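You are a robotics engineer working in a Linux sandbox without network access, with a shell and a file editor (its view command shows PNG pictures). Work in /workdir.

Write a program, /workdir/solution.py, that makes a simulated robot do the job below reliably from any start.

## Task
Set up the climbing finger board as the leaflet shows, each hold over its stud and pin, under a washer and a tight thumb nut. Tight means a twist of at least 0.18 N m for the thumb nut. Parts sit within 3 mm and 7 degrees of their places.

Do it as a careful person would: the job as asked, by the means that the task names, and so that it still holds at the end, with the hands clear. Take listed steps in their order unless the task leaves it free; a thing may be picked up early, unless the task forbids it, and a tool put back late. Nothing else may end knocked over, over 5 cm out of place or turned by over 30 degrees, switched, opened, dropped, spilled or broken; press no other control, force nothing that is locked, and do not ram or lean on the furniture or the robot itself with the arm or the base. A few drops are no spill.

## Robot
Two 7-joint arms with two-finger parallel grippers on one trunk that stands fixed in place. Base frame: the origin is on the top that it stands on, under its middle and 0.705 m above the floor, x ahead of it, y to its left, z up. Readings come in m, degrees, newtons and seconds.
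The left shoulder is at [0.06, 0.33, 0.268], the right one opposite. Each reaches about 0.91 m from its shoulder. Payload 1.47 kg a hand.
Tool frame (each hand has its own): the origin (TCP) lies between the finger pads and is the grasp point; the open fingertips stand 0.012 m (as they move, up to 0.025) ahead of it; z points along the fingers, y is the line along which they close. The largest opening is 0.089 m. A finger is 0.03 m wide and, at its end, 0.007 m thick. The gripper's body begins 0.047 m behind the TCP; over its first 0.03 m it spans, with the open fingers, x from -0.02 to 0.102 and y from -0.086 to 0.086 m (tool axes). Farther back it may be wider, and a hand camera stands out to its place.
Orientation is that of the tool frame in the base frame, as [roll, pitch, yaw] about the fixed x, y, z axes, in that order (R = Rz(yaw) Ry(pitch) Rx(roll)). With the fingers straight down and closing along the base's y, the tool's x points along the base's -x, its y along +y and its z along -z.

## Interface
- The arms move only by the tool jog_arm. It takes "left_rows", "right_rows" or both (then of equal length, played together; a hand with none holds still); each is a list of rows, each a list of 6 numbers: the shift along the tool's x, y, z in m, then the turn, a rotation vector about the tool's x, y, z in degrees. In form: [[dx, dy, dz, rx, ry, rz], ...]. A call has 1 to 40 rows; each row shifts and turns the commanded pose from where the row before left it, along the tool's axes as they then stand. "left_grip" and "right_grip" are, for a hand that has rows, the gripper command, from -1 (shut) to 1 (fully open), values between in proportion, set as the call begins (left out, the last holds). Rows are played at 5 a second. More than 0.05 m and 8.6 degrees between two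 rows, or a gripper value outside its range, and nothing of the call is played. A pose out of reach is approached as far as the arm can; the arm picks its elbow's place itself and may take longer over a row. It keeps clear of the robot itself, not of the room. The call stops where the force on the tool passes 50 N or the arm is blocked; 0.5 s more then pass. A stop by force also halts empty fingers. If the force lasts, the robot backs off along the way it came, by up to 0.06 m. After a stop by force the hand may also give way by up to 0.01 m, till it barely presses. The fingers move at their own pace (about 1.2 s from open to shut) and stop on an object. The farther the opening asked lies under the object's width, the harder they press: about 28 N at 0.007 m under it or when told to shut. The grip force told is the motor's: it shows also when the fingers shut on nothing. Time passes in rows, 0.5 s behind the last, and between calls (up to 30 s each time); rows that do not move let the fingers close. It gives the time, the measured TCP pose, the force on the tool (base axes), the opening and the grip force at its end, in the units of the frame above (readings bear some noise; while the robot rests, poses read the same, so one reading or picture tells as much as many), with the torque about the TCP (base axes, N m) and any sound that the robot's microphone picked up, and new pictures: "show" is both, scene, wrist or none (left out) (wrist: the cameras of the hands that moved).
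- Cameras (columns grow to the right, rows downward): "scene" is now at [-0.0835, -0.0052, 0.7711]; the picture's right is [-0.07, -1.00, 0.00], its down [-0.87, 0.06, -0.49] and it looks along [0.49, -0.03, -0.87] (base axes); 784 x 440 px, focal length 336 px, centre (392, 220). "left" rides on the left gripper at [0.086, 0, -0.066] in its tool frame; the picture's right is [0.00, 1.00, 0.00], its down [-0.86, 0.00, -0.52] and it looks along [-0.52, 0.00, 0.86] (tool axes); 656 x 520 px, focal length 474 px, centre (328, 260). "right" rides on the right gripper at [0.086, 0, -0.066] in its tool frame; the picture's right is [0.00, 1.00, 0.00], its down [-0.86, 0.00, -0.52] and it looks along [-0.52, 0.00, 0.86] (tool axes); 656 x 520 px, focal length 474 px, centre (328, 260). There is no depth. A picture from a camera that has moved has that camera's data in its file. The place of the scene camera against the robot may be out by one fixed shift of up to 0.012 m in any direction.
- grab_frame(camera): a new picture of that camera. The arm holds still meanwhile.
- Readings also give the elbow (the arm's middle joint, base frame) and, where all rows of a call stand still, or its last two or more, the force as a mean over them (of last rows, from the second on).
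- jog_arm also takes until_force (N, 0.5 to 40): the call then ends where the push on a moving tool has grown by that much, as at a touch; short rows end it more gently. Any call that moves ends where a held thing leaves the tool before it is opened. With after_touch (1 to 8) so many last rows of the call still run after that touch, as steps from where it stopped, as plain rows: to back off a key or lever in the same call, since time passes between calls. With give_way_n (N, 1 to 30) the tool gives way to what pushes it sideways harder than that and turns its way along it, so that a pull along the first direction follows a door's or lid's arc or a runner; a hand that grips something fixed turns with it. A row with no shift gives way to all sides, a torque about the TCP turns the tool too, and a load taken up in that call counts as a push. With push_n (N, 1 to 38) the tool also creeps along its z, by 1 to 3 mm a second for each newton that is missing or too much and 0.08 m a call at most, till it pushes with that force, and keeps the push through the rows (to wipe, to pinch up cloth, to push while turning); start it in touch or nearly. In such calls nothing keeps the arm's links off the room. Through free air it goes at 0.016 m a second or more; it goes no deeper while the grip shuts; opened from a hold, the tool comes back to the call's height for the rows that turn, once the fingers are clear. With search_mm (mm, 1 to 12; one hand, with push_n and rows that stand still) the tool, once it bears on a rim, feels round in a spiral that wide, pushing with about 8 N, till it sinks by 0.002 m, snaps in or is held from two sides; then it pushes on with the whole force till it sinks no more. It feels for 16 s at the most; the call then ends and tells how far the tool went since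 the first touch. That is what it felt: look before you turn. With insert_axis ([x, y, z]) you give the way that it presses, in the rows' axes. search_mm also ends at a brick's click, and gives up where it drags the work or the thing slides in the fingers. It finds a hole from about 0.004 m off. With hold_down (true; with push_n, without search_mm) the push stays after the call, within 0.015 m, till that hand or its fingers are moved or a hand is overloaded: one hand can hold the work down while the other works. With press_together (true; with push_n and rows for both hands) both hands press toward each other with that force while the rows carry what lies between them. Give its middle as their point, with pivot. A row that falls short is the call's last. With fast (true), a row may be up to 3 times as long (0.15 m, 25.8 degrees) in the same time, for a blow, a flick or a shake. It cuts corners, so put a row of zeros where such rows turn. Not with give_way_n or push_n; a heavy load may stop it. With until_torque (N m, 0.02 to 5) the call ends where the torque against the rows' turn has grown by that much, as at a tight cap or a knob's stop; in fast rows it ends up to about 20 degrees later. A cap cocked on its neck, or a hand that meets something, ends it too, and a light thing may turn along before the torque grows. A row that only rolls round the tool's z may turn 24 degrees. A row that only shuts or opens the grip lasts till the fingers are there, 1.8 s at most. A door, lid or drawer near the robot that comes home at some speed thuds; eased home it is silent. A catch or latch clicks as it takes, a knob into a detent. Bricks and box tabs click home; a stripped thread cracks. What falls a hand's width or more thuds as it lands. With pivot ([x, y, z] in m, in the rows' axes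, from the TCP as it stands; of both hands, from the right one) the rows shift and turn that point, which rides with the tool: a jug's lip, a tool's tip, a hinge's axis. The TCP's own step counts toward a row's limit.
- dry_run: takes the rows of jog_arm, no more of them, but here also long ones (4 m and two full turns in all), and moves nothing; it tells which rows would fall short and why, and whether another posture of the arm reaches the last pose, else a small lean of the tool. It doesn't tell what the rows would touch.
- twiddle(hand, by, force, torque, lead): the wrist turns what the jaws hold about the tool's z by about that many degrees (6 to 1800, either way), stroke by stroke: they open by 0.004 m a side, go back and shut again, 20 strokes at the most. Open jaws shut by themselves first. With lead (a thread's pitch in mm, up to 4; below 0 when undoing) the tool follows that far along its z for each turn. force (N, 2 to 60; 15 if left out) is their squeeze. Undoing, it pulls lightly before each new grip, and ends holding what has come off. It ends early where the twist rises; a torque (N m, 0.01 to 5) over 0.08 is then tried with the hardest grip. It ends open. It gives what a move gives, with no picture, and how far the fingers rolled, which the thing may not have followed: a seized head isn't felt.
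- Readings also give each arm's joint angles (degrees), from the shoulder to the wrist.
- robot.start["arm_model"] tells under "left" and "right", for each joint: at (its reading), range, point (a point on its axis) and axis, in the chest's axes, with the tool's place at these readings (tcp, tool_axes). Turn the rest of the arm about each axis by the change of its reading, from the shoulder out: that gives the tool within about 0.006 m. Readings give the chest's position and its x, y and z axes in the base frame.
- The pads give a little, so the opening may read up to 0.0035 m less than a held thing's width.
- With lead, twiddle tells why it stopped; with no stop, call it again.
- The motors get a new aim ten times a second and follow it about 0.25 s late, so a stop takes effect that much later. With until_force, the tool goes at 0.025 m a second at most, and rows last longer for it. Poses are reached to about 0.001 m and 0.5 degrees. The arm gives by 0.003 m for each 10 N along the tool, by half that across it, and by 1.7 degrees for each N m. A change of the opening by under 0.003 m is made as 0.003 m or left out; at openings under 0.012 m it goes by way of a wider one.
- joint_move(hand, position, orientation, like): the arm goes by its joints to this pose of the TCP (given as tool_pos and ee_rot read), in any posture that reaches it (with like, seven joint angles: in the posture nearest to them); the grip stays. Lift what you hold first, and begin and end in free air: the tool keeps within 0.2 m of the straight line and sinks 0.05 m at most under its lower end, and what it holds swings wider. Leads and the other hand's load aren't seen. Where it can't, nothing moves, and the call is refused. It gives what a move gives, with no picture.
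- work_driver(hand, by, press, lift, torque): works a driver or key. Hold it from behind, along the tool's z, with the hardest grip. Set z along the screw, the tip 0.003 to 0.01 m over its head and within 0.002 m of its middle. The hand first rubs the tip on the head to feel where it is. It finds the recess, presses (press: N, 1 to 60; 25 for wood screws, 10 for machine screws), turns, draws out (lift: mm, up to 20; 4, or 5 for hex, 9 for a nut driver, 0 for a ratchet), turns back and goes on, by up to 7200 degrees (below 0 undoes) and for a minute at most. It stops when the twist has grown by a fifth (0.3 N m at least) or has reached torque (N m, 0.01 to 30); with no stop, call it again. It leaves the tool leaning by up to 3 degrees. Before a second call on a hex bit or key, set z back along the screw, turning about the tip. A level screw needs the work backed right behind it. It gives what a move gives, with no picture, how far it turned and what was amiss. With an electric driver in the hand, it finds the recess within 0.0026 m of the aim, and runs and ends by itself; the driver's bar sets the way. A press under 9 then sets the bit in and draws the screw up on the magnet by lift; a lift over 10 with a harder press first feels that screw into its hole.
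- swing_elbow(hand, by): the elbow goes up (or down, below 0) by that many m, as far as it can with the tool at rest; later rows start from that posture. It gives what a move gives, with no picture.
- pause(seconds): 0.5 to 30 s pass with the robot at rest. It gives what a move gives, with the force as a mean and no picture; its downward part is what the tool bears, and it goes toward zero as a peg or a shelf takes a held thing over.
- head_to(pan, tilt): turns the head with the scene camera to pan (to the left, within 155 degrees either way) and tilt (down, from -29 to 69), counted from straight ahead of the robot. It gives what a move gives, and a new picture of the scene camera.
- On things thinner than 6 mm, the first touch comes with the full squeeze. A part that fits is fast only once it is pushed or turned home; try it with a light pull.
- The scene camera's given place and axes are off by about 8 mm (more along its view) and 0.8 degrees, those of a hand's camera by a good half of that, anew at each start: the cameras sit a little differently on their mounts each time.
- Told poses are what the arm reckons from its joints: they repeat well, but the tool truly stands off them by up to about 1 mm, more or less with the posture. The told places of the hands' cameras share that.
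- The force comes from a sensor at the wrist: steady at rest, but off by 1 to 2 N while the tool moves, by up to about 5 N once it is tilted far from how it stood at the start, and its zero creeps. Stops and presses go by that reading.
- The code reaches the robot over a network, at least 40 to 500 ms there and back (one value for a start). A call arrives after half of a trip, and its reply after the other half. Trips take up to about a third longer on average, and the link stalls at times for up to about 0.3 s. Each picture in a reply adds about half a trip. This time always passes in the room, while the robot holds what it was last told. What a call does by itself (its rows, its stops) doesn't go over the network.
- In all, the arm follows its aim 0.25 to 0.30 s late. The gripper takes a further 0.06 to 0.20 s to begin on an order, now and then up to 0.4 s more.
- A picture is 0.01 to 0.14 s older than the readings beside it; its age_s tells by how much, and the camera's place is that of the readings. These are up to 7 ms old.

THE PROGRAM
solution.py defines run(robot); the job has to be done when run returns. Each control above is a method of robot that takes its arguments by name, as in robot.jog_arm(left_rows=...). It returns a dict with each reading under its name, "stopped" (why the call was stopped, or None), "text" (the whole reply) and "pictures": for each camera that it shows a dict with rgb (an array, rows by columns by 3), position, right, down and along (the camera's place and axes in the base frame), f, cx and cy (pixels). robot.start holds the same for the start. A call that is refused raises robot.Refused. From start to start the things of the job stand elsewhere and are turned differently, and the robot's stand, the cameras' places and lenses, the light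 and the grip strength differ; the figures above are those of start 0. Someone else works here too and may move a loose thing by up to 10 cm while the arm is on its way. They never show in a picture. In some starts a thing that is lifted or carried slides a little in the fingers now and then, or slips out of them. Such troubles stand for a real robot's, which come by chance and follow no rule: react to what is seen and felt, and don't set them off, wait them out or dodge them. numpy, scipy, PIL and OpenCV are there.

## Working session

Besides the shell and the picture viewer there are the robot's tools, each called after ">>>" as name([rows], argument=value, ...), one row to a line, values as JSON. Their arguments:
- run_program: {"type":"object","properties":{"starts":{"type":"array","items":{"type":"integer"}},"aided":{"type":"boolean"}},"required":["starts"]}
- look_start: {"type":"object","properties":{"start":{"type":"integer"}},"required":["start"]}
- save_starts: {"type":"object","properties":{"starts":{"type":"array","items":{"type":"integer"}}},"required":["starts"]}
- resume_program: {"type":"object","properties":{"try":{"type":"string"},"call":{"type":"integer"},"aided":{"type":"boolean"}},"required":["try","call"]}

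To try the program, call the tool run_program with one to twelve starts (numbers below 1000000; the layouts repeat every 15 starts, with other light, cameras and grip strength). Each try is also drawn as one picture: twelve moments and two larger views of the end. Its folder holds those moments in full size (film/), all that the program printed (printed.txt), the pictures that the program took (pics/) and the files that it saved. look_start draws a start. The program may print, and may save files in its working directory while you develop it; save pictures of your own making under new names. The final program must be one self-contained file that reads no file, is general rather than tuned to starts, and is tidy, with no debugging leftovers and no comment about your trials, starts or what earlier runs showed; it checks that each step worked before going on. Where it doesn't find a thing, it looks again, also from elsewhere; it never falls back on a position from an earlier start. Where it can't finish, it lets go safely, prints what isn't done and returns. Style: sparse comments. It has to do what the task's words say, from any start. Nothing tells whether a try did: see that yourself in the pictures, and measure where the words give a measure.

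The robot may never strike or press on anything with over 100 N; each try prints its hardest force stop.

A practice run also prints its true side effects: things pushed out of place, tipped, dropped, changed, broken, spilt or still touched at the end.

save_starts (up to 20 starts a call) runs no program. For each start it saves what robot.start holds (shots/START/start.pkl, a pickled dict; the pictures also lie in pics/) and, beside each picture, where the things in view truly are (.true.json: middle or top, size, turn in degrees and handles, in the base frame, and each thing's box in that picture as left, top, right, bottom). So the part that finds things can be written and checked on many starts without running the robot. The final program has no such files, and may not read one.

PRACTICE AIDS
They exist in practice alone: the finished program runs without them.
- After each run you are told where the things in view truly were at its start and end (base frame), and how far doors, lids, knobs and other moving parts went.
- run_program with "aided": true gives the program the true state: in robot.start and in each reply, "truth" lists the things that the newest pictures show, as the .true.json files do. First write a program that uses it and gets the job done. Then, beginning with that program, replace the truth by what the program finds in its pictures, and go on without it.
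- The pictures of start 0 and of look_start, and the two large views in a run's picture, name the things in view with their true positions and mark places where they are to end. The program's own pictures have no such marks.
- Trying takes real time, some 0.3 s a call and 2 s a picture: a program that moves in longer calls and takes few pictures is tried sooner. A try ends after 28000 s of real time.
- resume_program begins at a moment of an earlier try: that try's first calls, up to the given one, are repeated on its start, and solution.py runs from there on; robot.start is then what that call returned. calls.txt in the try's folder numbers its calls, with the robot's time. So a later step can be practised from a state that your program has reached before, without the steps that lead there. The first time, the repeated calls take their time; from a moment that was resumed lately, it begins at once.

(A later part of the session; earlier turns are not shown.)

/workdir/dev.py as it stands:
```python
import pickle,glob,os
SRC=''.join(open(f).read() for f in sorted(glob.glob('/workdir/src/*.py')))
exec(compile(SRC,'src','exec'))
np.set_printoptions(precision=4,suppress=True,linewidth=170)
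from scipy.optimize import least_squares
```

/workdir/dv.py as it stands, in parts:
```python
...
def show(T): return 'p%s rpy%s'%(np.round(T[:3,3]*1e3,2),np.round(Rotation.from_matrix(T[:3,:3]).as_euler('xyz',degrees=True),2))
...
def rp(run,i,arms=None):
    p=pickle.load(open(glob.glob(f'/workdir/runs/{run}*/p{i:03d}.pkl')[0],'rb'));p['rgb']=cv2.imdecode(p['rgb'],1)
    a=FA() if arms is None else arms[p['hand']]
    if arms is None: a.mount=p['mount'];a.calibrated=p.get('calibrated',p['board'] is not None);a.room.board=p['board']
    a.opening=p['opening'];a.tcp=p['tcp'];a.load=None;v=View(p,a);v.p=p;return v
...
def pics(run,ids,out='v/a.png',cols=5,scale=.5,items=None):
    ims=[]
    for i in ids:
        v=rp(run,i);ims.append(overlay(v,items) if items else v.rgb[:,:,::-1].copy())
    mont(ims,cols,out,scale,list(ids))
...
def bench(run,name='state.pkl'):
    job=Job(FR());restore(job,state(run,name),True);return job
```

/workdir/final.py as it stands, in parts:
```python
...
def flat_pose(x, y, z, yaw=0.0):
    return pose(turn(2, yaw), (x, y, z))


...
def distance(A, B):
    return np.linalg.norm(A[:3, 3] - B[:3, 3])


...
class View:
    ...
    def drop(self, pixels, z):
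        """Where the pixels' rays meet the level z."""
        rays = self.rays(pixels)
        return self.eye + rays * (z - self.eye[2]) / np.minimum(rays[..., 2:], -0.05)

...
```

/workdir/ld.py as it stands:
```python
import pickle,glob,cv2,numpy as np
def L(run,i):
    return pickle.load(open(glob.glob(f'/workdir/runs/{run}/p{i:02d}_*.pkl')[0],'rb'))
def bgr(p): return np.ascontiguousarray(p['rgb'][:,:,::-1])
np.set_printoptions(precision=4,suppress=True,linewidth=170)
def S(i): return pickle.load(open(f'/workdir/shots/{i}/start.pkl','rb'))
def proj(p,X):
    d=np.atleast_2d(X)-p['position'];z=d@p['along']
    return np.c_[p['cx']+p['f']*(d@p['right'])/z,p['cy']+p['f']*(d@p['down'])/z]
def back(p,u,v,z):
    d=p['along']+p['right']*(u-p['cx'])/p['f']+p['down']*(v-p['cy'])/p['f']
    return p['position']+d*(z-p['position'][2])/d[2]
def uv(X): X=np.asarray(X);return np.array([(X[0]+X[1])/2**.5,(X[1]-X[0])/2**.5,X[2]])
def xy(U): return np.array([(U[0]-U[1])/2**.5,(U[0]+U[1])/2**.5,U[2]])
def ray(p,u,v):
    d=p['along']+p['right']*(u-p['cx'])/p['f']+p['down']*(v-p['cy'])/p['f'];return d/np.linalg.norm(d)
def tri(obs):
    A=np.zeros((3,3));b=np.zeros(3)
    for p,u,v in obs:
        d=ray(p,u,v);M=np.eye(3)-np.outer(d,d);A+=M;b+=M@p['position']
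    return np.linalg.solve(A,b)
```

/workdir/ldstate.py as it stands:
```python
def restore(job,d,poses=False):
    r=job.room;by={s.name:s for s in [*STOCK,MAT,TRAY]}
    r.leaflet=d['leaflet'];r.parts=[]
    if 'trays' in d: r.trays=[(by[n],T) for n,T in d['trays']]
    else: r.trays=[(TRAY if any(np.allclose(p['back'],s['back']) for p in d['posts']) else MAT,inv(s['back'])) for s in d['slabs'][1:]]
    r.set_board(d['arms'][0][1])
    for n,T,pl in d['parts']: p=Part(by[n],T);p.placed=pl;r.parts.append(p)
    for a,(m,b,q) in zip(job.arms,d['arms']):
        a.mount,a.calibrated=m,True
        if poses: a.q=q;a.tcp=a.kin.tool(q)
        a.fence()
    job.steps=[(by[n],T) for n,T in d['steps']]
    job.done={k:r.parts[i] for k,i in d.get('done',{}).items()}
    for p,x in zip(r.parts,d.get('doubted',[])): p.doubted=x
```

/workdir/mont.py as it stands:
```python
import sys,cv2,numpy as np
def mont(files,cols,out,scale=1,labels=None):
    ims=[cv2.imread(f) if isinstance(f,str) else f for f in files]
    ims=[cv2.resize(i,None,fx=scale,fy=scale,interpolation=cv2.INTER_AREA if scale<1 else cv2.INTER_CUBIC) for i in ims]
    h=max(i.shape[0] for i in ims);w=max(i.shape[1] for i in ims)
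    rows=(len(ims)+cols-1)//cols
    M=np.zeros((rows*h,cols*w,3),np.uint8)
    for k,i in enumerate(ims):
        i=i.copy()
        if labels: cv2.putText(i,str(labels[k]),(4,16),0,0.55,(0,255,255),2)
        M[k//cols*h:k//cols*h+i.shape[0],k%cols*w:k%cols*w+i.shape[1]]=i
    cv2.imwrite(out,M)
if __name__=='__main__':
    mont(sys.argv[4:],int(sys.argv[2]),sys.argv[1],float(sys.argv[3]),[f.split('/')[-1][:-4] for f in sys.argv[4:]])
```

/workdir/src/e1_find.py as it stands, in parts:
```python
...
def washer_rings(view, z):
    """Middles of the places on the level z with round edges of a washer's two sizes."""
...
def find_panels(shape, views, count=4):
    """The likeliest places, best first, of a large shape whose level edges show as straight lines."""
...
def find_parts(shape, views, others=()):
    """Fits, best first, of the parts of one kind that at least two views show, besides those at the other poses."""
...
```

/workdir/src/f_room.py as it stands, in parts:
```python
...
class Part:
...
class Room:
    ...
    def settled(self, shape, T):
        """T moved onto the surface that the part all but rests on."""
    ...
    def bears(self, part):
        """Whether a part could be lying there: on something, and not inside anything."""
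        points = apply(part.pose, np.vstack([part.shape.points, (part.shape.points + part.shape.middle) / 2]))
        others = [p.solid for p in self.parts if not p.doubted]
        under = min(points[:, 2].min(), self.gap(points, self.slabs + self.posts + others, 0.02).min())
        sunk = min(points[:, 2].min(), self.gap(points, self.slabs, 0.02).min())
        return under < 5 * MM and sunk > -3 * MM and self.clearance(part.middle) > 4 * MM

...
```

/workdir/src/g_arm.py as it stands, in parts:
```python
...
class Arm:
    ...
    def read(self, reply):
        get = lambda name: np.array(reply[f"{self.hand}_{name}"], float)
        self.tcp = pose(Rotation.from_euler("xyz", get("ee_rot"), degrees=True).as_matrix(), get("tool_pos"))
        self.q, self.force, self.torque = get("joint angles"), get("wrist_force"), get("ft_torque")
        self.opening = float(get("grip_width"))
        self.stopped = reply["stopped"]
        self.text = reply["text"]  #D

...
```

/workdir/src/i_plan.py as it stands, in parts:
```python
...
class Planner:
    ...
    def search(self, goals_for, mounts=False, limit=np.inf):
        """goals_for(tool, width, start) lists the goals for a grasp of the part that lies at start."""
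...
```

```bash
cd /workdir && cat src/f_room.py; grep -v -E "hemmed|swing_elbow|TOUCH" runs/026_start39/log.txt | sed -n 1,140p | cut -c1-190
```

```text
# ---------------------------------------------------------------- obstacles

LEAFLET_SIDE = np.array([[-0.003, 0.0], [0.149, 0.265], [0.193, 0.0]])    # foot, top edge and heel
LEAFLET_HALF_WIDTH = 0.213
MAST = [((0, 0, 0), (0, 0, .07), .05), ((-.05, 0, .115), (.05, 0, .115), .035),
        ((0, 0, .11), (-.16, 0, .74), .03), ((-.16, 0, .78), (-.08, 0, .78), .11)]
ARM_FOOT = [post([(67, 0), (67, 14)], 0, 0), post([(49, 0), (49, 200)], 0, 0)]
CLUTTER_HEIGHT = 0.23
PARTS_HEIGHT = 0.085
COMPASS = turn(2, np.arange(0, 360, 22.5))[:, :2, 0]


def to_segment(points, a, b):
    t = np.clip((points - a) @ (b - a) / ((b - a) @ (b - a)), 0, 1)
    return np.linalg.norm(points - a - t[..., None] * (b - a), axis=-1)


class Solid:
    """A prism around a shape."""

    def __init__(self, shape, T):
        self.back = inv(T)
        self.walls = (shape.points[:, :2] @ COMPASS.T).max(0)
        self.low, self.high = shape.points[:, 2].min(), shape.height
        points = apply(T, shape.points)
        self.box = points.min(0) - 0.005, points.max(0) + 0.005

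    def beside(self, points):
        return (apply(self.back, points)[..., :2] @ COMPASS.T - self.walls).max(-1)

    def gap(self, points):
        z, side = points @ self.back[2, :3] + self.back[2, 3], self.beside(points)
        cap = np.maximum(z - self.high, self.low - z)
        return np.hypot(np.maximum(side, 0), np.maximum(cap, 0)) + np.minimum(np.maximum(side, cap), 0)


class Part:
    def __init__(self, shape, T):
        self.shape = shape
        self.placed = self.doubted = self.moved = self.studied = self.tightened = False
        self.failures = []    # tool poses of the grasps that came to nothing
        self.sought = None    # the pose around which it was last looked for in vain
        self.move(T)

    def move(self, T):
        self.pose, self.solid, self.middle = T, Solid(self.shape, T), apply(T, self.shape.middle)


class Room:
    """What is known of the bench. Until the leaflet is found, nothing under its height counts as free."""

    def __init__(self):
        self.board = self.leaflet = None
        self.trays, self.slabs, self.posts, self.feet, self.parts = [], [], [], [], []

    def set_board(self, T):
        for part in self.parts:
            if part.placed:
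                part.move(T @ inv(self.board) @ part.pose)
        self.board, panels = T, [(BOARD, T)] + self.trays
        self.slabs = [Solid(*panel) for panel in panels]
        self.posts = [Solid(post, place) for shape, place in panels for post in shape.posts]

    def add_tray(self, shape, T):
        self.trays.append((shape, T))
        self.set_board(self.board)

    def on_board(self, point):
        return self.slabs[0].beside(point) < 0

    def leaflet_gap(self, points):
        if self.leaflet is None:
            return np.ones(points.shape[:-1])
        p = apply(inv(self.leaflet), points)
        foot, top, heel = LEAFLET_SIDE
        side = np.minimum(to_segment(p[..., 1:], foot, top), to_segment(p[..., 1:], top, heel))
        side = np.where(p[..., 2] < np.interp(p[..., 1], *LEAFLET_SIDE.T), 0, side)
        return np.hypot(side, np.maximum(np.abs(p[..., 0]) - LEAFLET_HALF_WIDTH, 0))

    def clearance(self, points):
        """Distance to the camera mast and the leaflet's stand."""
        mast = np.min([to_segment(points, np.array(a), np.array(b)) - r for a, b, r in MAST], 0)
        return np.minimum(mast, self.leaflet_gap(points))

    def headroom(self, points):
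        """Distance to the unknown things that may stand away from the board, the mat and the tray."""
        if self.leaflet is None:
            return points[..., 2] - LEAFLET_SIDE[1, 1]
        gap = points[..., 2] - CLUTTER_HEIGHT
        low = gap < 0.08
        inside = 0.14 - np.min([slab.beside(points[low]) for slab in self.slabs], 0)
        gap[low] = np.hypot(np.maximum(inside, 0), np.maximum(gap[low], 0))
        return gap

    def gap(self, points, solids, horizon):
        """Distance to the nearest of the solids, up to the horizon."""
        flat = points.reshape(-1, 3)
        gap, low, high = np.full(len(flat), horizon), flat.min(0) - horizon, flat.max(0) + horizon
        for solid in solids:
            if (solid.box[0] < high).all() and (solid.box[1] > low).all():
                near = ((flat > solid.box[0] - horizon) & (flat < solid.box[1] + horizon)).all(1)
                gap[near] = np.minimum(gap[near], solid.gap(flat[near]))
        return gap.reshape(points.shape[:-1])

    def things(self, but=None):
        return self.posts + self.feet + [part.solid for part in self.parts if part is not but]

    def settled(self, shape, T):
        """T moved onto the surface that the part all but rests on."""
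        points = apply(T, shape.points)
        gap, leeway = min(points[:, 2].min(), self.gap(points, self.slabs, 0.02).min()), 6 * MM
        for post in self.posts if T[2, 2] > 0.999 and shape is not PEG else ():
            if post.walls.min() > 6 * MM and post.beside(T[:3, 3]) < 0:
                gap, leeway = (post.back @ T)[2, 3] - post.high, 12 * MM
        return shifted(T, -UP * gap) if -leeway < gap < 3.5 * MM else T

    def bears(self, part):
        """Whether a part could be lying there: on something, and not inside anything."""
        points = apply(part.pose, np.vstack([part.shape.points, (part.shape.points + part.shape.middle) / 2]))
        others = [p.solid for p in self.parts if not p.doubted]
        under = min(points[:, 2].min(), self.gap(points, self.slabs + self.posts + others, 0.02).min())
        sunk = min(points[:, 2].min(), self.gap(points, self.slabs, 0.02).min())
        return under < 5 * MM and sunk > -3 * MM and self.clearance(part.middle) > 4 * MM

    def hand_gaps(self, T, openings, but):
        """How far the hand stays from the surfaces under it and from the things around it."""
        points = apply(T, np.vstack([finger_points(round(w, 3)) for w in openings] + [BODY_POINTS]))
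        low = points[points[:, 2] < 0.1]
        tall = self.clearance(points[::17]).min() - 2 * MM
        if tall < 0.02:
            tall = self.clearance(points[::2]).min() - 2 * MM
        if not len(low):
            return 0.02, tall
        return (min(low[:, 2].min(), self.gap(low, self.slabs, 0.01).min()),
                min(tall, self.gap(low, self.things(but), 0.01).min()))


class Assembly:
    """The board with the rungs and holds on it, to be fitted as one shape; all parts hide what is behind them."""
    middle = BOARD.middle
    corners = BOARD.points[BOARD.points[:, 2] > 0][[0, 1, 3, 2, 0]]

    def __init__(self, room):
        self.room = room
        self.pieces = [(BOARD, np.eye(4), None)] + [(part.shape, inv(room.board) @ part.pose, part)
                                                    for part in room.parts if part.placed and not part.shape.round]

    def border(self, eye, spacing):
        for a, b in zip(self.corners, self.corners[1:]):
            P = beads(a, b, 3 * spacing)[1:-1]
            yield P, unit(np.cross(eye - P, b - a)), "any"

    def edges(self, eye, spacing):
        steps, found = np.arange(0.002, 0.11, 0.004), []
        for shape, T, part in self.pieces:
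            others = [other.solid for other in self.room.parts if other is not part]
            groups = shape.edges(apply(inv(T), eye), spacing) + ([] if part else list(self.border(eye, spacing)))
            for P, N, inside in groups:
                if len(P):
                    P = apply(T, P)
                    rays = apply(self.room.board, P[:, None] + unit(eye - P)[:, None] * steps[:, None])
                    shown = (self.room.gap(rays, others, 2 * MM) > np.minimum(0.15 * steps - MM, 1.5 * MM)).all(1)
                    found.append((P[shown], N[shown] @ T[:3, :3].T, inside))
        return found


def lattice(corners, spacing):
    """Points on the faces of a six-sided body, whose eight corners are given as by block."""
    c = corners.reshape(2, 2, 2, 3)
    counts = [int(np.linalg.norm(np.diff(c, axis=k), axis=-1).max() / spacing) + 2 for k in range(3)]
    a, b, d = (np.linspace((1, 0), (0, 1), n) for n in counts)
    shell = np.ones(counts, bool)
    shell[1:-1, 1:-1, 1:-1] = False
    return np.einsum("ai,bj,dk,ijkn->abdn", a, b, d, c)[shell]


@lru_cache(None)
def finger_points(opening):
    return np.vstack([lattice(piece, 0.0045 if k % 4 < 2 else 0.009) for k, piece in enumerate(finger_bodies(opening))])


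BODY_POINTS = np.vstack([lattice(piece, 0.011) for piece in (
    np.vstack([block((-22, 26), (-53, 53), (-45,)), block((-40, 38), (-50, 50), (-150,))]),
    block((-59, -30), (-17, 17), (-123, -79)),
    np.vstack([block((20, 35), (-6, 6), (-125,)), block((72, 92), (-6, 6), (-88,))]),
    block((-17, 17), (-16, 16), (-17, 17)) @ turn(1, CAMERA_TILT) + (0.092, 0, -0.078))])


[93 p31 t156 c44] look_around [ 0.62  0.34 -0.  ] 3 [] 13
[100 p34 t166 c45] look_around [ 0.76  0.2  -0.  ] 3 [] 13
[106 p37 t174 c47] look_around [ 0.73  0.45 -0.  ] 3 [] 13
[114 p40 t189 c50] look_around [ 0.5   0.46 -0.  ] 3 [] 13
[126 p43 t204 c51] look_around [ 0.88  0.31 -0.  ] 3 [] 13
[161 p46 t241 c53] look_around [ 0.61  0.57 -0.  ] 3 [] 13
[161 p46 t241 c53] STEP 0
[162 p46 t245 c54] PLAN dark rung True right cost 3.1 p[142.6 -123.8 36.5] r[-180.0 -0.0 44.0] -> p[348.2 137.1 53.7] r[180.0 -0.0 -135.1] open 38
[165 p47 t250 c54] track dark rung p[131.0 -136.9 8.6] r[-0.0 -0.0 -136.1] sc 0.89 h 0.89 seen 1.00 last 0.90 moved 1.4 turn 0.1
[167 p48 t254 c54] track dark rung p[130.7 -136.8 8.6] r[-0.0 -0.0 -136.2] sc 0.82 h 0.90 seen 1.00 last 0.88 moved 0.3 turn 0.0
[169 p48 t258 c54] closed 24.0 of 24.0 F [ 0.3  0.4 -0.4] p[0.4 0.1 -0.4] r[0.1 -0.3 -0.3]
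[170 p48 t260 c54] lifted [0.2 0.  0.1]
[171 p48 t262 c54] SLIP jog_arm stopped in row 4 (right hand): the held thing left the tool; the commanded pose is now the measured one 0.0139 p[143.3 -126.0 121.4] r[-179.9 0.4 44.1]
[171 p48 t262 c54] TROUBLE the dark rung slipped out of the fingers
[178 p51 t271 c57] look_around [ 0.13 -0.14  0.04] 3 [] 13
[178 p51 t271 c58] PLAN dark rung True right cost 3.0 p[139.0 -127.8 36.5] r[180.0 0.0 -136.2] -> p[351.8 140.6 53.6] r[-180.0 0.0 44.9] open 38
[181 p52 t281 c58] track dark rung p[130.0 -136.1 8.6] r[0.0 -0.0 -136.2] sc 0.93 h 0.99 seen 1.00 last 0.93 moved 0.4 turn 0.1
[183 p53 t284 c58] track dark rung p[129.9 -136.0 8.7] r[0.0 -0.0 -136.3] sc 0.93 h 0.99 seen 1.00 last 0.96 moved 0.1 turn 0.1
[185 p53 t289 c58] closed 24.0 of 24.0 F [ 0.1  0.5 -0.3] p[-0.6 -0.3 0.4] r[-0.1 -0.1 0.1]
[186 p53 t291 c58] lifted [-0.2  0.  -0.3]
[190 p54 t298 c58] in hand dark rung [-0.4   0.19  0.69] [-0.44  0.49 -0.46] sc 0.87 h 0.88 seen 0.68 open 24.0
[190 p54 t298 c59] board p[415.1 92.3 -0.2] r[-0.0 0.0 44.5] sc 0.90 seen 0.12
[191 p54 t300 c59] aimed p[0.5 0.1 0.1] r[-0.1 -0.3 -0.1]
[193 p54 t305 c59]    right jog_arm {'until_force': 5} | stopped in row 12 (right hand): the force on the tool changed by as much as was asked; the commanded | right joints allow a turn abou
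[193 p54 t305 c59] left 0.4 F [-0.3  0.2  0.4] p[361.2 148.1 26.2] r[-0.1 -0.2 44.4]
[198 p56 t310 c59] board p[415.3 92.4 -0.3] r[-0.0 -0.0 44.6] sc 0.88 seen 0.28
[198 p56 t310 c59] seen_at dark rung p[0.2 -0.2 -0.4] r[-0.0 -0.2 -0.1] sc 0.92 h 0.88 seen 1.00
[198 p56 t310 c59] STEP 1
[198 p56 t310 c68] PLAN pale rung True right cost 6.7 p[67.1 -96.3 36.5] r[180.0 0.0 44.7] -> p[371.4 85.6 53.6] r[180.0 -0.0 44.6] open 38
[203 p57 t327 c68] track pale rung p[91.8 -71.4 8.6] r[0.0 -0.0 44.7] sc 1.00 h 1.00 seen 0.83 last 1.00 moved 1.0 turn 0.0
[205 p58 t331 c68] track pale rung p[91.9 -71.4 8.8] r[0.0 0.0 44.7] sc 0.95 h 0.99 seen 0.84 last 0.95 moved 0.2 turn 0.0
[207 p58 t335 c68] closed 24.0 of 24.0 F [ 0.1  0.7 -0.2] p[-0.0 -0.0 0.6] r[-0.3 0.0 0.1]
[208 p58 t337 c68] lifted [ 0.   0.  -0.6]
[214 p59 t347 c68] in hand pale rung [-0.57  0.18 -2.33] [-0.06 -3.49 -0.18] sc 0.97 h 0.96 seen 0.70 open 24.0
[214 p59 t347 c69] board p[415.6 92.4 -0.2] r[-0.1 0.1 44.6] sc 0.81 seen 0.39
[215 p59 t349 c69] aimed p[-0.1 0.4 -0.6] r[-0.0 0.4 0.4]
[217 p59 t353 c69] left -0.1 F [-0.7  0.3  3.1] p[397.3 111.2 25.6] r[-0.1 0.2 44.9]
[222 p61 t359 c69] board p[415.9 92.4 -0.5] r[-0.1 0.1 44.6] sc 0.89 seen 0.52
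[222 p61 t359 c69] seen_at pale rung p[-0.0 0.4 0.6] r[0.1 -0.6 0.3] sc 0.85 h 0.97 seen 0.92
[222 p61 t359 c69] STEP 2
[222 p61 t359 c69] PLAN red hold True right cost 1.6 p[223.0 -97.3 32.2] r[-180.0 -0.0 -51.6] -> p[304.0 46.5 49.3] r[-179.9 0.1 134.6] open 71
[226 p62 t365 c69] track red hold p[225.6 -99.3 8.4] r[0.0 0.0 -51.2] sc 0.90 h 0.90 seen 1.00 last 0.89 moved 1.4 turn 0.4
[228 p63 t368 c69] track red hold p[225.4 -99.6 8.3] r[-0.0 0.0 -51.4] sc 0.90 h 0.94 seen 1.00 last 0.89 moved 0.4 turn 0.2
[230 p63 t373 c69] closed 57.1 of 56.9 F [ 0.   0.6 -0.4] p[-0.1 0.1 -0.0] r[0.0 0.1 -0.2]
[231 p63 t376 c69] lifted [ 0.1  0.  -1.1]
[235 p64 t383 c70] in hand red hold [-0.61  0.1   0.41] [ 0.05 -0.02 -0.36] sc 0.92 h 1.00 seen 0.78 open 57.1
[235 p64 t383 c70] board p[415.7 92.3 -0.1] r[-0.0 -0.0 44.6] sc 0.70 seen 0.24
[236 p64 t384 c70] aimed p[-0.2 0.0 0.0] r[0.3 -0.1 0.0]
[238 p64 t392 c70]    right jog_arm {'until_force': 5} | stopped in row 29 (right hand): the force on the tool changed by as much as was asked; the commanded | right joints allow a turn abou
[238 p64 t392 c70] left 0.1 F [-0.3  0.6 -0.5] p[301.0 49.2 26.0] r[0.3 0.0 134.6]
[243 p66 t397 c70] board p[415.8 92.4 0.3] r[-0.1 -0.0 44.6] sc 0.76 seen 0.31
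[243 p66 t397 c70] seen_at red hold p[-0.2 0.0 -0.6] r[0.1 0.0 0.0] sc 0.83 h 0.70 seen 1.00
[243 p66 t397 c70] STEP 3
[243 p66 t397 c70] PLAN blue hold True right cost 2.2 p[273.9 -296.1 33.6] r[180.0 -0.0 -151.9] -> p[454.8 208.2 51.4] r[-179.9 0.0 -135.4] open 62
[247 p67 t403 c70] track blue hold p[278.0 -294.8 8.9] r[0.0 0.0 -152.0] sc 0.96 h 1.00 seen 1.00 last 0.96 moved 1.6 turn 0.2
[249 p68 t406 c70] track blue hold p[277.7 -294.9 8.9] r[0.0 -0.0 -152.0] sc 0.93 h 1.00 seen 1.00 last 0.93 moved 0.4 turn 0.1
[251 p68 t411 c70] closed 48.0 of 48.1 F [-0.1  0.6 -0.3] p[-0.4 -0.3 0.1] r[0.2 -0.4 0.0]
[252 p68 t413 c70] lifted [ 0.   0.  -1.1]
[260 p69 t425 c71] in hand blue hold [-0.56  0.02  0.43] [ 0.09  0.63 -0.08] sc 0.95 h 1.00 seen 0.76 open 48.0
[260 p69 t425 c71] board p[415.2 93.1 -0.3] r[0.0 0.0 44.7] sc 0.73 seen 0.13
[261 p69 t427 c71] aimed p[0.1 -0.0 0.3] r[-0.1 0.3 0.3]
[263 p69 t432 c71]    right jog_arm {'until_force': 5} | stopped in row 15 (right hand): the force on the tool changed by as much as was asked; the commanded | right joints allow a turn abou
[263 p69 t432 c71] left 24.8 F [-0.5  0.3 -1.3] p[456.2 211.4 50.5] r[-0.1 0.3 -135.0]
[263 p69 t432 c71] feel [-0.2 -0.3  0.1] tw -0.010 [456.23 211.38  50.49]
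[264 p69 t433 c71] feel [-0.4 -0.4 -0.1] tw -0.000 [456.13 211.48  50.89]
[265 p69 t435 c71] feel [0.1 0.  0.2] tw -0.000 [456.23 211.48  49.59]
[266 p69 t436 c71] feel [0.1 0.  0.2] tw -0.000 [455.93 211.28  48.59]
[267 p69 t438 c71] feel [0.1 0.1 0.1] tw 0.000 [456.03 211.28  48.29]
[268 p69 t439 c71] feel [0.1 0.2 0.1] tw 0.000 [455.93 211.48  46.89]
[269 p69 t443 c71] left 0.4 F [-1.1 -0.4  2. ] p[456.3 211.1 26.1] r[0.0 0.3 -135.0]
[274 p71 t447 c71] board p[415.1 92.6 -0.4] r[0.0 0.1 44.9] sc 0.65 seen 0.13
[274 p71 t447 c71] seen_at blue hold p[-0.4 -0.0 0.7] r[0.0 -0.0 -0.1] sc 0.86 h 0.67 seen 1.00
[274 p71 t447 c71] STEP 4
[274 p71 t447 c81] PLAN yellow hold True right cost 4.2 p[163.4 -190.2 34.8] r[180.0 -20.0 -135.2] -> p[379.9 -19.4 51.9] r[-179.9 -20.0 134.9] open 78
[277 p72 t462 c81] track yellow hold p[172.1 -193.3 9.0] r[0.0 0.0 135.0] sc 0.99 h 1.00 seen 1.00 last 0.98 moved 0.6 turn 0.2
[279 p73 t465 c81] track yellow hold p[171.7 -193.4 9.2] r[0.0 -0.0 134.9] sc 0.97 h 1.00 seen 1.00 last 0.97 moved 0.4 turn 0.0
[281 p73 t470 c81] closed 64.0 of 63.8 F [-0.2  0.8 -0.1] p[0.0 -0.2 0.2] r[0.0 0.1 -0.1]
[282 p73 t472 c81] lifted [ 0.   0.1 -1. ]
[286 p74 t478 c81] in hand yellow hold [-0.27 -0.01 -0.14] [0.27 0.75 0.14] sc 0.94 h 1.00 seen 0.85 open 64.0
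[286 p74 t478 c81] board p[415.3 93.0 -0.1] r[0.0 0.0 44.8] sc 0.91 seen 0.27
[288 p74 t481 c81] aimed p[-0.4 0.5 -0.2] r[0.2 0.2 -0.1]
[290 p74 t489 c81]    right jog_arm {'until_force': 5} | stopped in row 28 (right hand): the force on the tool changed by as much as was asked; the commanded | right joints allow a turn abou
[290 p74 t489 c81] left 2.4 F [ 1.9  0.9 -1.8] p[376.8 -27.4 28.3] r[-0.1 -0.1 44.7]
[290 p74 t489 c81] feel [ 1.9  0.6 -0.6] tw 0.003 [376.84 -27.36  28.3 ]
[291 p74 t490 c81] feel [ 0.7 -0.4  0.2] tw 0.009 [376.84 -26.86  28.  ]
[292 p74 t492 c81] feel [0.4 0.1 0.1] tw 0.009 [376.76 -26.93  26.69]
[293 p74 t493 c81] feel [0.4 0.  0.1] tw -0.001 [376.76 -26.93  26.49]
[294 p74 t495 c81] feel [-0.3 -0.3  3. ] tw 0.022 [376.73 -26.8   26.08]
[295 p74 t496 c81] feel [-0.7 -0.7  4. ] tw 0.014 [376.8  -26.8   26.07]
[296 p74 t498 c81] feel [-1.6 -2.1  7.1] tw -0.000 [377.31 -26.96  25.98]
[297 p74 t499 c81] feel [1.3 1.8 3.2] tw 0.012 [377.28 -27.63  25.97]
[298 p74 t501 c81] feel [-1.6 -2.3  8.2] tw -0.070 [377.48 -27.69  25.99]
[299 p74 t502 c81] feel [1.4 2.1 3.3] tw 0.021 [377.03 -27.67  26.07]
[300 p74 t504 c81] feel [-1.5 -1.   7.7] tw 0.006 [377.01 -27.57  25.97]
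[301 p74 t505 c81] feel [1.1 0.4 4.2] tw -0.024 [377.   -27.56  25.97]
[302 p74 t507 c81] feel [1.  0.3 4.3] tw -0.023 [377.   -27.56  25.97]
[303 p74 t508 c81] feel [-0.3 -0.2  5.1] tw 0.001 [376.99 -27.6   26.09]
[309 p76 t516 c81] board p[416.0 92.9 0.0] r[0.0 -0.0 44.7] sc 0.87 seen 0.29
[309 p76 t516 c81] seen_at yellow hold p[-0.5 -0.1 -0.3] r[-0.6 0.1 -1.6] sc 0.85 h 0.75 seen 1.00
[309 p76 t516 c81] STEP 5
[309 p76 t516 c82] PLAN green hold True right cost 1.3 p[309.2 -195.3 34.2] r[180.0 0.0 -27.9] -> p[532.1 134.8 51.7] r[180.0 -0.0 134.7] open 58
[313 p77 t521 c82] track green hold p[311.6 -195.9 8.9] r[-0.0 -0.0 151.8] sc 0.90 h 1.00 seen 1.00 last 0.91 moved 0.9 turn 0.3
[315 p78 t525 c82] track green hold p[311.8 -196.2 9.1] r[-0.0 -0.0 151.9] sc 0.86 h 0.97 seen 1.00 last 0.84 moved 0.4 turn 0.1
[317 p78 t530 c82] closed 43.9 of 44.1 F [ 0.5  0.4 -0.4] p[-0.6 -0.3 -0.6] r[0.2 0.2 -0.1]
[318 p78 t532 c82] lifted [ 0.   0.  -1.1]
[323 p79 t540 c82] in hand green hold [0.15 0.06 0.04] [ 0.09 -0.02 -0.04] sc 0.90 h 1.00 seen 0.74 open 43.9
[323 p79 t540 c82] board p[415.2 93.4 0.3] r[-0.0 0.0 44.7] sc 0.97 seen 0.20
[325 p79 t542 c82] aimed p[-1.0 0.4 0.5] r[0.2 0.1 0.0]
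[327 p79 t550 c82]    right jog_arm {'until_force': 5} | stopped in row 29 (right hand): the force on the tool changed by as much as was asked; the commanded | right joints allow a turn abou
[327 p79 t550 c82] left 0.1 F [-0.1  0.2 -0.5] p[530.1 137.2 26.5] r[0.2 0.1 -45.2]
[332 p81 t555 c82] board p[415.1 93.7 0.3] r[0.0 0.0 44.7] sc 0.89 seen 0.22
[332 p81 t555 c82] seen_at green hold p[-0.2 0.3 -0.1] r[0.2 -0.9 0.2] sc 0.78 h 0.63 seen 1.00
[332 p81 t555 c82] STEP 6
[339 p84 t568 c85] look_around [0.62 0.34 0.  ] 3 [] 13
[345 p87 t577 c88] look_around [0.51 0.23 0.  ] 3 [('thumb nut', array([701.8 , 325.48,  16.52])), ('thumb nut', array([618.18, 435.99,  16.5 ]))] 13
[351 p90 t588 c89] look_around [0.76 0.2  0.  ] 3 [('thumb nut', array([618.18, 435.99,  16.5 ]))] 13
[367 p93 t604 c90] look_around [0.74 0.45 0.  ] 3 [] 13
[401 p96 t640 c92] look_around [0.5  0.46 0.  ] 3 [] 13
[414 p99 t654 c94] look_around [0.65 0.09 0.  ] 3 [] 13
[426 p102 t670 c95] look_around [ 0.88  0.31 -0.  ] 3 [] 13
[461 p105 t707 c96] look_around [0.62 0.57 0.  ] 3 [] 13
[467 p108 t714 c97] board p[415.2 94.6 -0.3] r[-0.0 -0.0 44.8] sc 0.82 seen 0.99
[467 p108 t714 c99] look_around [0.39 0.11 0.  ] 3 [] 13
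[477 p111 t732 c100] look_around [ 0.53 -0.03  0.  ] 3 [] 13
[487 p114 t750 c102] look_around [0.28 0.   0.  ] 3 [] 13
[494 p117 t763 c103] look_around [ 0.42 -0.14  0.  ] 3 [] 13
[503 p120 t777 c104] look_around [ 0.17 -0.11  0.  ] 3 [] 13
[509 p123 t784 c104] look_around [ 0.31 -0.25  0.  ] 3 [] 13
[515 p125 t795 c105] look_around [ 0.05 -0.22  0.  ] 2 [] 13
[524 p128 t808 c106] look_around [ 0.19 -0.36  0.  ] 3 [] 13
[537 p131 t828 c108] look_around [-0.07 -0.1   0.  ] 3 [] 13
[537 p131 t828 c108] TROUBLE a washer is nowhere to be seen
[537 p131 t828 c108] Traceback (most recent call last):
  File "src", line 2354, in run
  File "src", line 2335, in work
  File "src", line 2331, in build
  File "src", line 2314, in do_step
  File "src", line 2301, in persist
  File "src", line 2314, in <lambda>
  File "src", line 2283, in attempt
```

```bash
cd /workdir && cat > w1.py <<'EOF'
exec(open('dv.py').read())
pics('026_start39',range(24,39),'v/a.png',5,.5)
EOF
python w1.py
```

```text
(no output)
```

View /workdir/v/a.png

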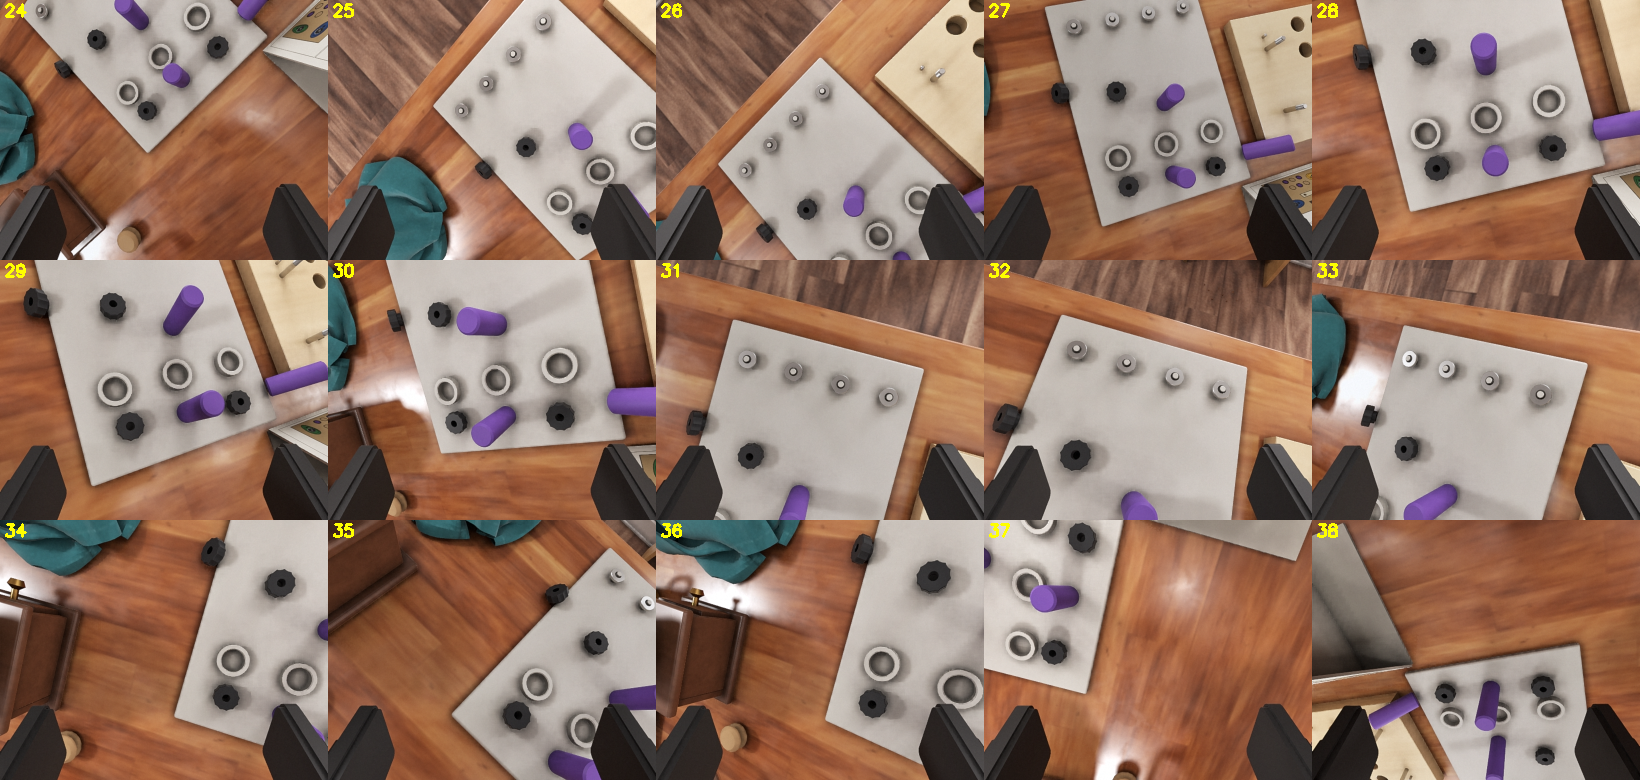

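```bash
cd /workdir && cat > w1.py <<'EOF'
exec(open('dv.py').read())
job=bench('026_start39','state0.pkl');room=job.room
print([(s.name,show(T)) for s,T in room.trays])
for p in room.parts: print(p.shape.name,show(p.pose))
for ids in ([22,23,24,25,26,27],[31,32,33]):
    V=[rp('026_start39',i) for i in ids]
    for v in V: print(washer_rings(v,.02)[:12,:2].round(3).tolist())
    for f in find_parts(WASHER,V):
        n=Part(WASHER,room.settled(WASHER,f.pose))
        print(show(f.pose),'%.2f %.2f'%(f.score,f.holes),show(n.pose),room.bears(n))
EOF
python w1.py
```

```text
[('mat', 'p[ 210.12 -147.1     0.03] rpy[ 0.    0.   44.77]'), ('mat', 'p[655.83 297.54   0.03] rpy[   0.01   -0.02 -135.13]')]
dark rung p[ 130.36 -135.64    8.54] rpy[  -0.      0.   -136.02]
pale rung p[ 91.85 -70.08   8.54] rpy[ 0.    0.   44.62]
red hold p[225.18 -99.83   8.53] rpy[ -0.     0.   -51.49]
blue hold p[ 276.45 -294.73    8.53] rpy[  -0.     -0.   -151.87]
yellow hold p[ 171.07 -192.55    8.53] rpy[  0.    -0.   134.72]
green hold p[ 310.89 -196.21    8.52] rpy[  0.    -0.   152.12]
thumb nut p[704.39 325.65   8.52] rpy[ 0.    0.   18.58]
thumb nut p[618.36 436.07   8.5 ] rpy[0.   0.   2.19]
thumb nut p[514.5  347.66   8.54] rpy[ 0.   -0.   20.96]
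thumb nut p[766.44 362.56   7.62] rpy[12.39 47.84 60.97]
peg p[631.08 299.72   8.54] rpy[ 0.   -0.    3.53]
peg p[566.19 388.29   8.52] rpy[  0.     0.   -13.81]
peg p[482.56 303.49  12.36] rpy[-35.12  41.58 178.18]
[[0.765, 0.23], [0.503, 0.066], [0.724, 0.189], [0.47, 0.098], [0.475, 0.038], [0.546, 0.296], [0.684, 0.148], [0.443, 0.069], [0.598, 0.346], [0.62, 0.441], [0.65, 0.397], [0.416, 0.041]]
[[0.544, 0.3], [0.597, 0.35], [0.334, 0.303], [0.389, 0.358], [0.62, 0.439], [0.365, 0.285], [0.297, 0.314], [0.332, 0.348], [0.616, 0.421], [0.494, 0.273], [0.376, 0.168]]
[[0.595, 0.356], [0.543, 0.305], [0.646, 0.408], [0.805, 0.27], [0.56, 0.386], [0.706, 0.321], [0.622, 0.435], [0.689, 0.33], [0.564, 0.396]]
[[0.6, 0.351], [0.549, 0.299], [0.65, 0.404], [0.806, 0.27], [0.764, 0.23], [0.682, 0.148], [0.724, 0.19], [0.772, 0.359]]
[[0.6, 0.351], [0.765, 0.23], [0.806, 0.271], [0.724, 0.19], [0.684, 0.149], [0.502, 0.068], [0.635, 0.297], [0.763, 0.37], [0.706, 0.327], [0.772, 0.361]]
[[0.651, 0.407], [0.601, 0.354], [0.547, 0.305], [0.805, 0.271], [0.764, 0.23], [0.723, 0.189], [0.704, 0.321], [0.679, 0.162], [0.513, 0.345]]
p[682.66 148.46  17.33] rpy[ 0.   -0.   -3.02] 0.81 0.94 p[682.66 148.46  17.33] rpy[ 0.   -0.   -3.02] False
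p[723.42 189.35  17.38] rpy[ 0.   -0.   -1.27] 0.83 0.88 p[723.42 189.35  17.38] rpy[ 0.   -0.   -1.27] False
p[764.23 230.    17.25] rpy[-0.  -0.   1.8] 0.80 0.87 p[764.23 230.    17.25] rpy[-0.  -0.   1.8] False
p[805.   270.6   17.03] rpy[-0.   -0.   -3.86] 0.77 0.89 p[805.   270.6   17.03] rpy[-0.   -0.   -3.86] False
p[351.62 298.98  48.4 ] rpy[ 8.28  2.58 28.56] 0.61 0.80 p[351.62 298.98  48.4 ] rpy[ 8.28  2.58 28.56] False
p[487.69  38.26  60.65] rpy[ -1.11  28.46 -11.37] 0.69 0.39 p[487.69  38.26  60.65] rpy[ -1.11  28.46 -11.37] False
[[0.806, 0.271], [0.766, 0.231], [0.684, 0.149], [0.725, 0.192], [0.771, 0.361]]
[[0.805, 0.271], [0.765, 0.231], [0.724, 0.19], [0.683, 0.149], [0.772, 0.36], [0.762, 0.37]]
[[0.806, 0.272], [0.765, 0.231], [0.724, 0.19], [0.683, 0.151], [0.705, 0.331]]
p[805.74 271.38  17.21] rpy[ 0.  -0.   2.9] 0.83 0.93 p[805.74 271.38  17.21] rpy[ 0.  -0.   2.9] False
p[764.94 230.61  17.42] rpy[-0.   -0.    3.83] 0.82 0.95 p[764.94 230.61  17.42] rpy[-0.   -0.    3.83] False
p[683.28 149.16  17.11] rpy[-0.  -0.   6.2] 0.80 0.98 p[683.28 149.16  17.11] rpy[-0.  -0.   6.2] False
p[724.07 189.9   17.66] rpy[-0.  -0.  25.5] 0.81 0.96 p[724.07 189.9   17.66] rpy[-0.  -0.  25.5] False
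```

```bash
cd /workdir && cat > w2.py <<'EOF'
exec(open('dv.py').read())
import re,os
for d in sorted(glob.glob('runs/02[0-6]_*')):
    run=os.path.basename(d)
    if not os.path.exists(d+'/state0.pkl'): continue
    job=bench(run,'state0.pkl');room=job.room
    n=int(re.search(r'p(\d+) t',[l for l in open(d+'/log.txt') if 'STEP 0' in l or 'look_around' in l][0]).group(1))
    V=[rp(run,i) for i in range(n)]
    out=[]
    for s,T in room.trays:
        c=T[:3,3]
        W=[v for v in V if v.p.get('calibrated',True) and v.p['board'] is not None and .3<v.eye[2]<.42 and np.linalg.norm(v.drop(v.centre,0)-c)<.25][-6:]
        sc=[fit(TRAY,T@flat_pose(0,0,0,t),W,(3,3,.1,.02,.02,1),reaches=(3,2)) for t in (0,180)]
        out.append('%s n%d '%(s.name,len(W))+' '.join('%.2f/%.2f'%(f.score,f.holes) for f in sc))
    print(run,out)
EOF
python w2.py
```

```text
022_start40 ['mat n6 0.53/0.06 0.51/0.05', 'tray n6 0.78/0.90 0.57/0.00']
022_start45 ['mat n6 0.60/0.08 0.64/0.10', 'tray n6 0.78/0.76 0.61/0.00']
022_start47 ['mat n6 0.48/0.02 0.53/0.07', 'tray n6 0.77/0.59 0.59/0.00']
022_start49 ['mat n6 0.58/0.08 0.53/0.02', 'tray n6 0.76/0.53 0.62/0.00']
022_start50 ['mat n6 0.49/0.01 0.55/0.06', 'tray n6 0.75/0.60 0.60/0.00']
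022_start52 ['mat n6 0.50/0.00 0.54/0.05', 'tray n6 0.78/0.52 0.62/0.00']
024_start31 ['mat n6 0.52/0.01 0.57/0.08', 'tray n6 0.78/0.47 0.66/0.05']
024_start33 ['mat n6 0.60/0.07 0.54/0.01', 'tray n6 0.72/0.46 0.60/0.02']
024_start36 ['mat n6 0.56/0.04 0.52/0.00', 'tray n6 0.75/0.57 0.58/0.03']
024_start38 ['mat n6 0.61/0.12 0.57/0.06', 'tray n6 0.77/0.75 0.55/0.00']
024_start41 ['mat n6 0.52/0.05 0.47/0.00', 'tray n6 0.73/0.44 0.59/0.00']
024_start62 ['mat n6 0.56/0.06 0.51/0.00', 'tray n6 0.77/0.73 0.57/0.00']
024_start64 ['mat n6 0.58/0.06 0.53/0.01', 'tray n6 0.75/0.89 0.51/0.00']
024_start65 ['mat n6 0.49/0.02 0.55/0.07', 'tray n6 0.77/0.75 0.60/0.00']
026_start39 ['mat n6 0.57/0.04 0.55/0.03', 'mat n6 0.63/0.00 0.74/0.39']
026_start46 ['mat n6 0.53/0.07 0.48/0.00', 'tray n6 0.72/0.67 0.60/0.05']
026_start77 ['mat n6 0.53/0.07 0.49/0.01', 'tray n6 0.72/0.52 0.57/0.00']
026_start79 ['mat n6 0.53/0.02 0.58/0.08', 'tray n6 0.72/0.46 0.57/0.00']
026_start80 ['mat n6 0.51/0.01 0.55/0.08', 'tray n6 0.77/0.66 0.62/0.00']
026_start95 ['mat n6 0.55/0.04 0.51/0.02', 'tray n6 0.75/0.71 0.57/0.00']
```

```bash
cd /workdir && cat > w2.py <<'EOF'
exec(open('dv.py').read())
import re,os
for d in sorted(glob.glob('runs/02[0-6]_*')):
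    run=os.path.basename(d)
    if not os.path.exists(d+'/state0.pkl'): continue
    job=bench(run,'state0.pkl');room=job.room
    n=int(re.search(r'p(\d+) t',[l for l in open(d+'/log.txt') if 'STEP 0' in l or 'look_around' in l][0]).group(1))
    if 'look_around' in [l for l in open(d+'/log.txt') if 'STEP 0' in l or 'look_around' in l][0]: n-=3
    V=[rp(run,i) for i in range(n)]
    out=[]
    for s,T in room.trays:
        c=T[:3,3]
        W=[v for v in V if v.p.get('calibrated',True) and v.p['board'] is not None and .3<v.eye[2]<.42 and np.linalg.norm(v.drop(v.centre,0)-c)<.25][-6:]
        fs=find_panels(MAT,W)
        out.append('%s '%(s.name)+' '.join('%.2f(%d)'%(f.score,1e3*distance(f.pose,T)) for f in fs))
    print(run,out)
EOF
python w2.py
```

```text
022_start40 ['mat 0.75(0) 0.58(39) 0.47(31) 0.44(70)', 'tray 0.84(0) 0.64(27) 0.59(295) 0.57(263)']
022_start45 ['mat 0.86(0) 0.62(46) 0.57(66) 0.45(78)', 'tray 0.92(0) 0.65(39) 0.57(289) 0.48(257)']
022_start47 ['mat 0.74(0) 0.44(81) 0.43(32) 0.36(150)', 'tray 0.88(0) 0.59(289) 0.55(258) 0.45(33)']
022_start49 ['mat 0.80(0) 0.55(32) 0.55(70) 0.46(73)', 'tray 0.92(0) 0.64(40) 0.61(288) 0.50(66)']
022_start50 ['mat 0.75(0) 0.69(288) 0.59(37) 0.49(63)', 'tray 0.89(0) 0.64(40) 0.56(288) 0.56(258)']
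022_start52 ['mat 0.78(0) 0.53(38) 0.42(31) 0.33(192)', 'tray 0.92(0) 0.65(15) 0.60(258) 0.58(289)']
024_start31 ['mat 0.80(0) 0.52(15) 0.44(31) 0.43(86)', 'tray 0.95(0) 0.71(244) 0.57(257) 0.57(289)']
024_start33 ['mat 0.85(0) 0.50(86) 0.49(64) 0.33(52)', 'tray 0.88(0) 0.54(258) 0.52(30) 0.51(288)']
024_start36 ['mat 0.81(0) 0.63(39) 0.59(33) 0.43(31)', 'tray 0.88(0) 0.60(39) 0.58(289) 0.51(258)']
024_start38 ['mat 0.85(0) 0.61(39) 0.48(62) 0.47(32)', 'tray 0.85(0) 0.62(14) 0.57(288) 0.37(261)']
024_start41 ['mat 0.73(0) 0.52(21) 0.50(18) 0.46(67)', 'tray 0.88(0) 0.60(40) 0.57(288) 0.50(67)']
024_start62 ['mat 0.79(0) 0.48(67) 0.45(96) 0.34(21)', 'tray 0.87(0) 0.60(289) 0.58(39) 0.50(33)']
024_start64 ['mat 0.82(0) 0.52(70) 0.42(87) 0.40(152)', 'tray 0.79(1) 0.69(244) 0.56(258) 0.51(289)']
024_start65 ['mat 0.76(0) 0.68(353) 0.61(289) 0.48(76)', 'tray 0.89(0) 0.64(39) 0.63(289) 0.61(14)']
026_start39 ['mat 0.83(0) 0.73(39) 0.62(36) 0.37(52)', 'mat 0.93(0) 0.60(319) 0.51(30) 0.44(286)']
026_start46 ['mat 0.75(0) 0.58(37) 0.51(77) 0.47(67)', 'tray 0.87(0) 0.67(244) 0.57(288) 0.46(30)']
026_start77 ['mat 0.76(0) 0.49(32) 0.47(66) 0.46(94)', 'tray 0.84(0) 0.54(258) 0.50(287) 0.47(29)']
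026_start79 ['mat 0.81(0) 0.56(32) 0.49(73) 0.43(72)', 'tray 0.85(0) 0.59(288) 0.58(258) 0.51(67)']
026_start80 ['mat 0.79(0) 0.67(352) 0.47(65) 0.34(45)', 'tray 0.92(0) 0.69(244) 0.63(39) 0.59(289)']
026_start95 ['mat 0.74(0) 0.57(38) 0.46(75) 0.44(59)', 'tray 0.84(0) 0.61(40) 0.51(287) 0.46(31)']
```

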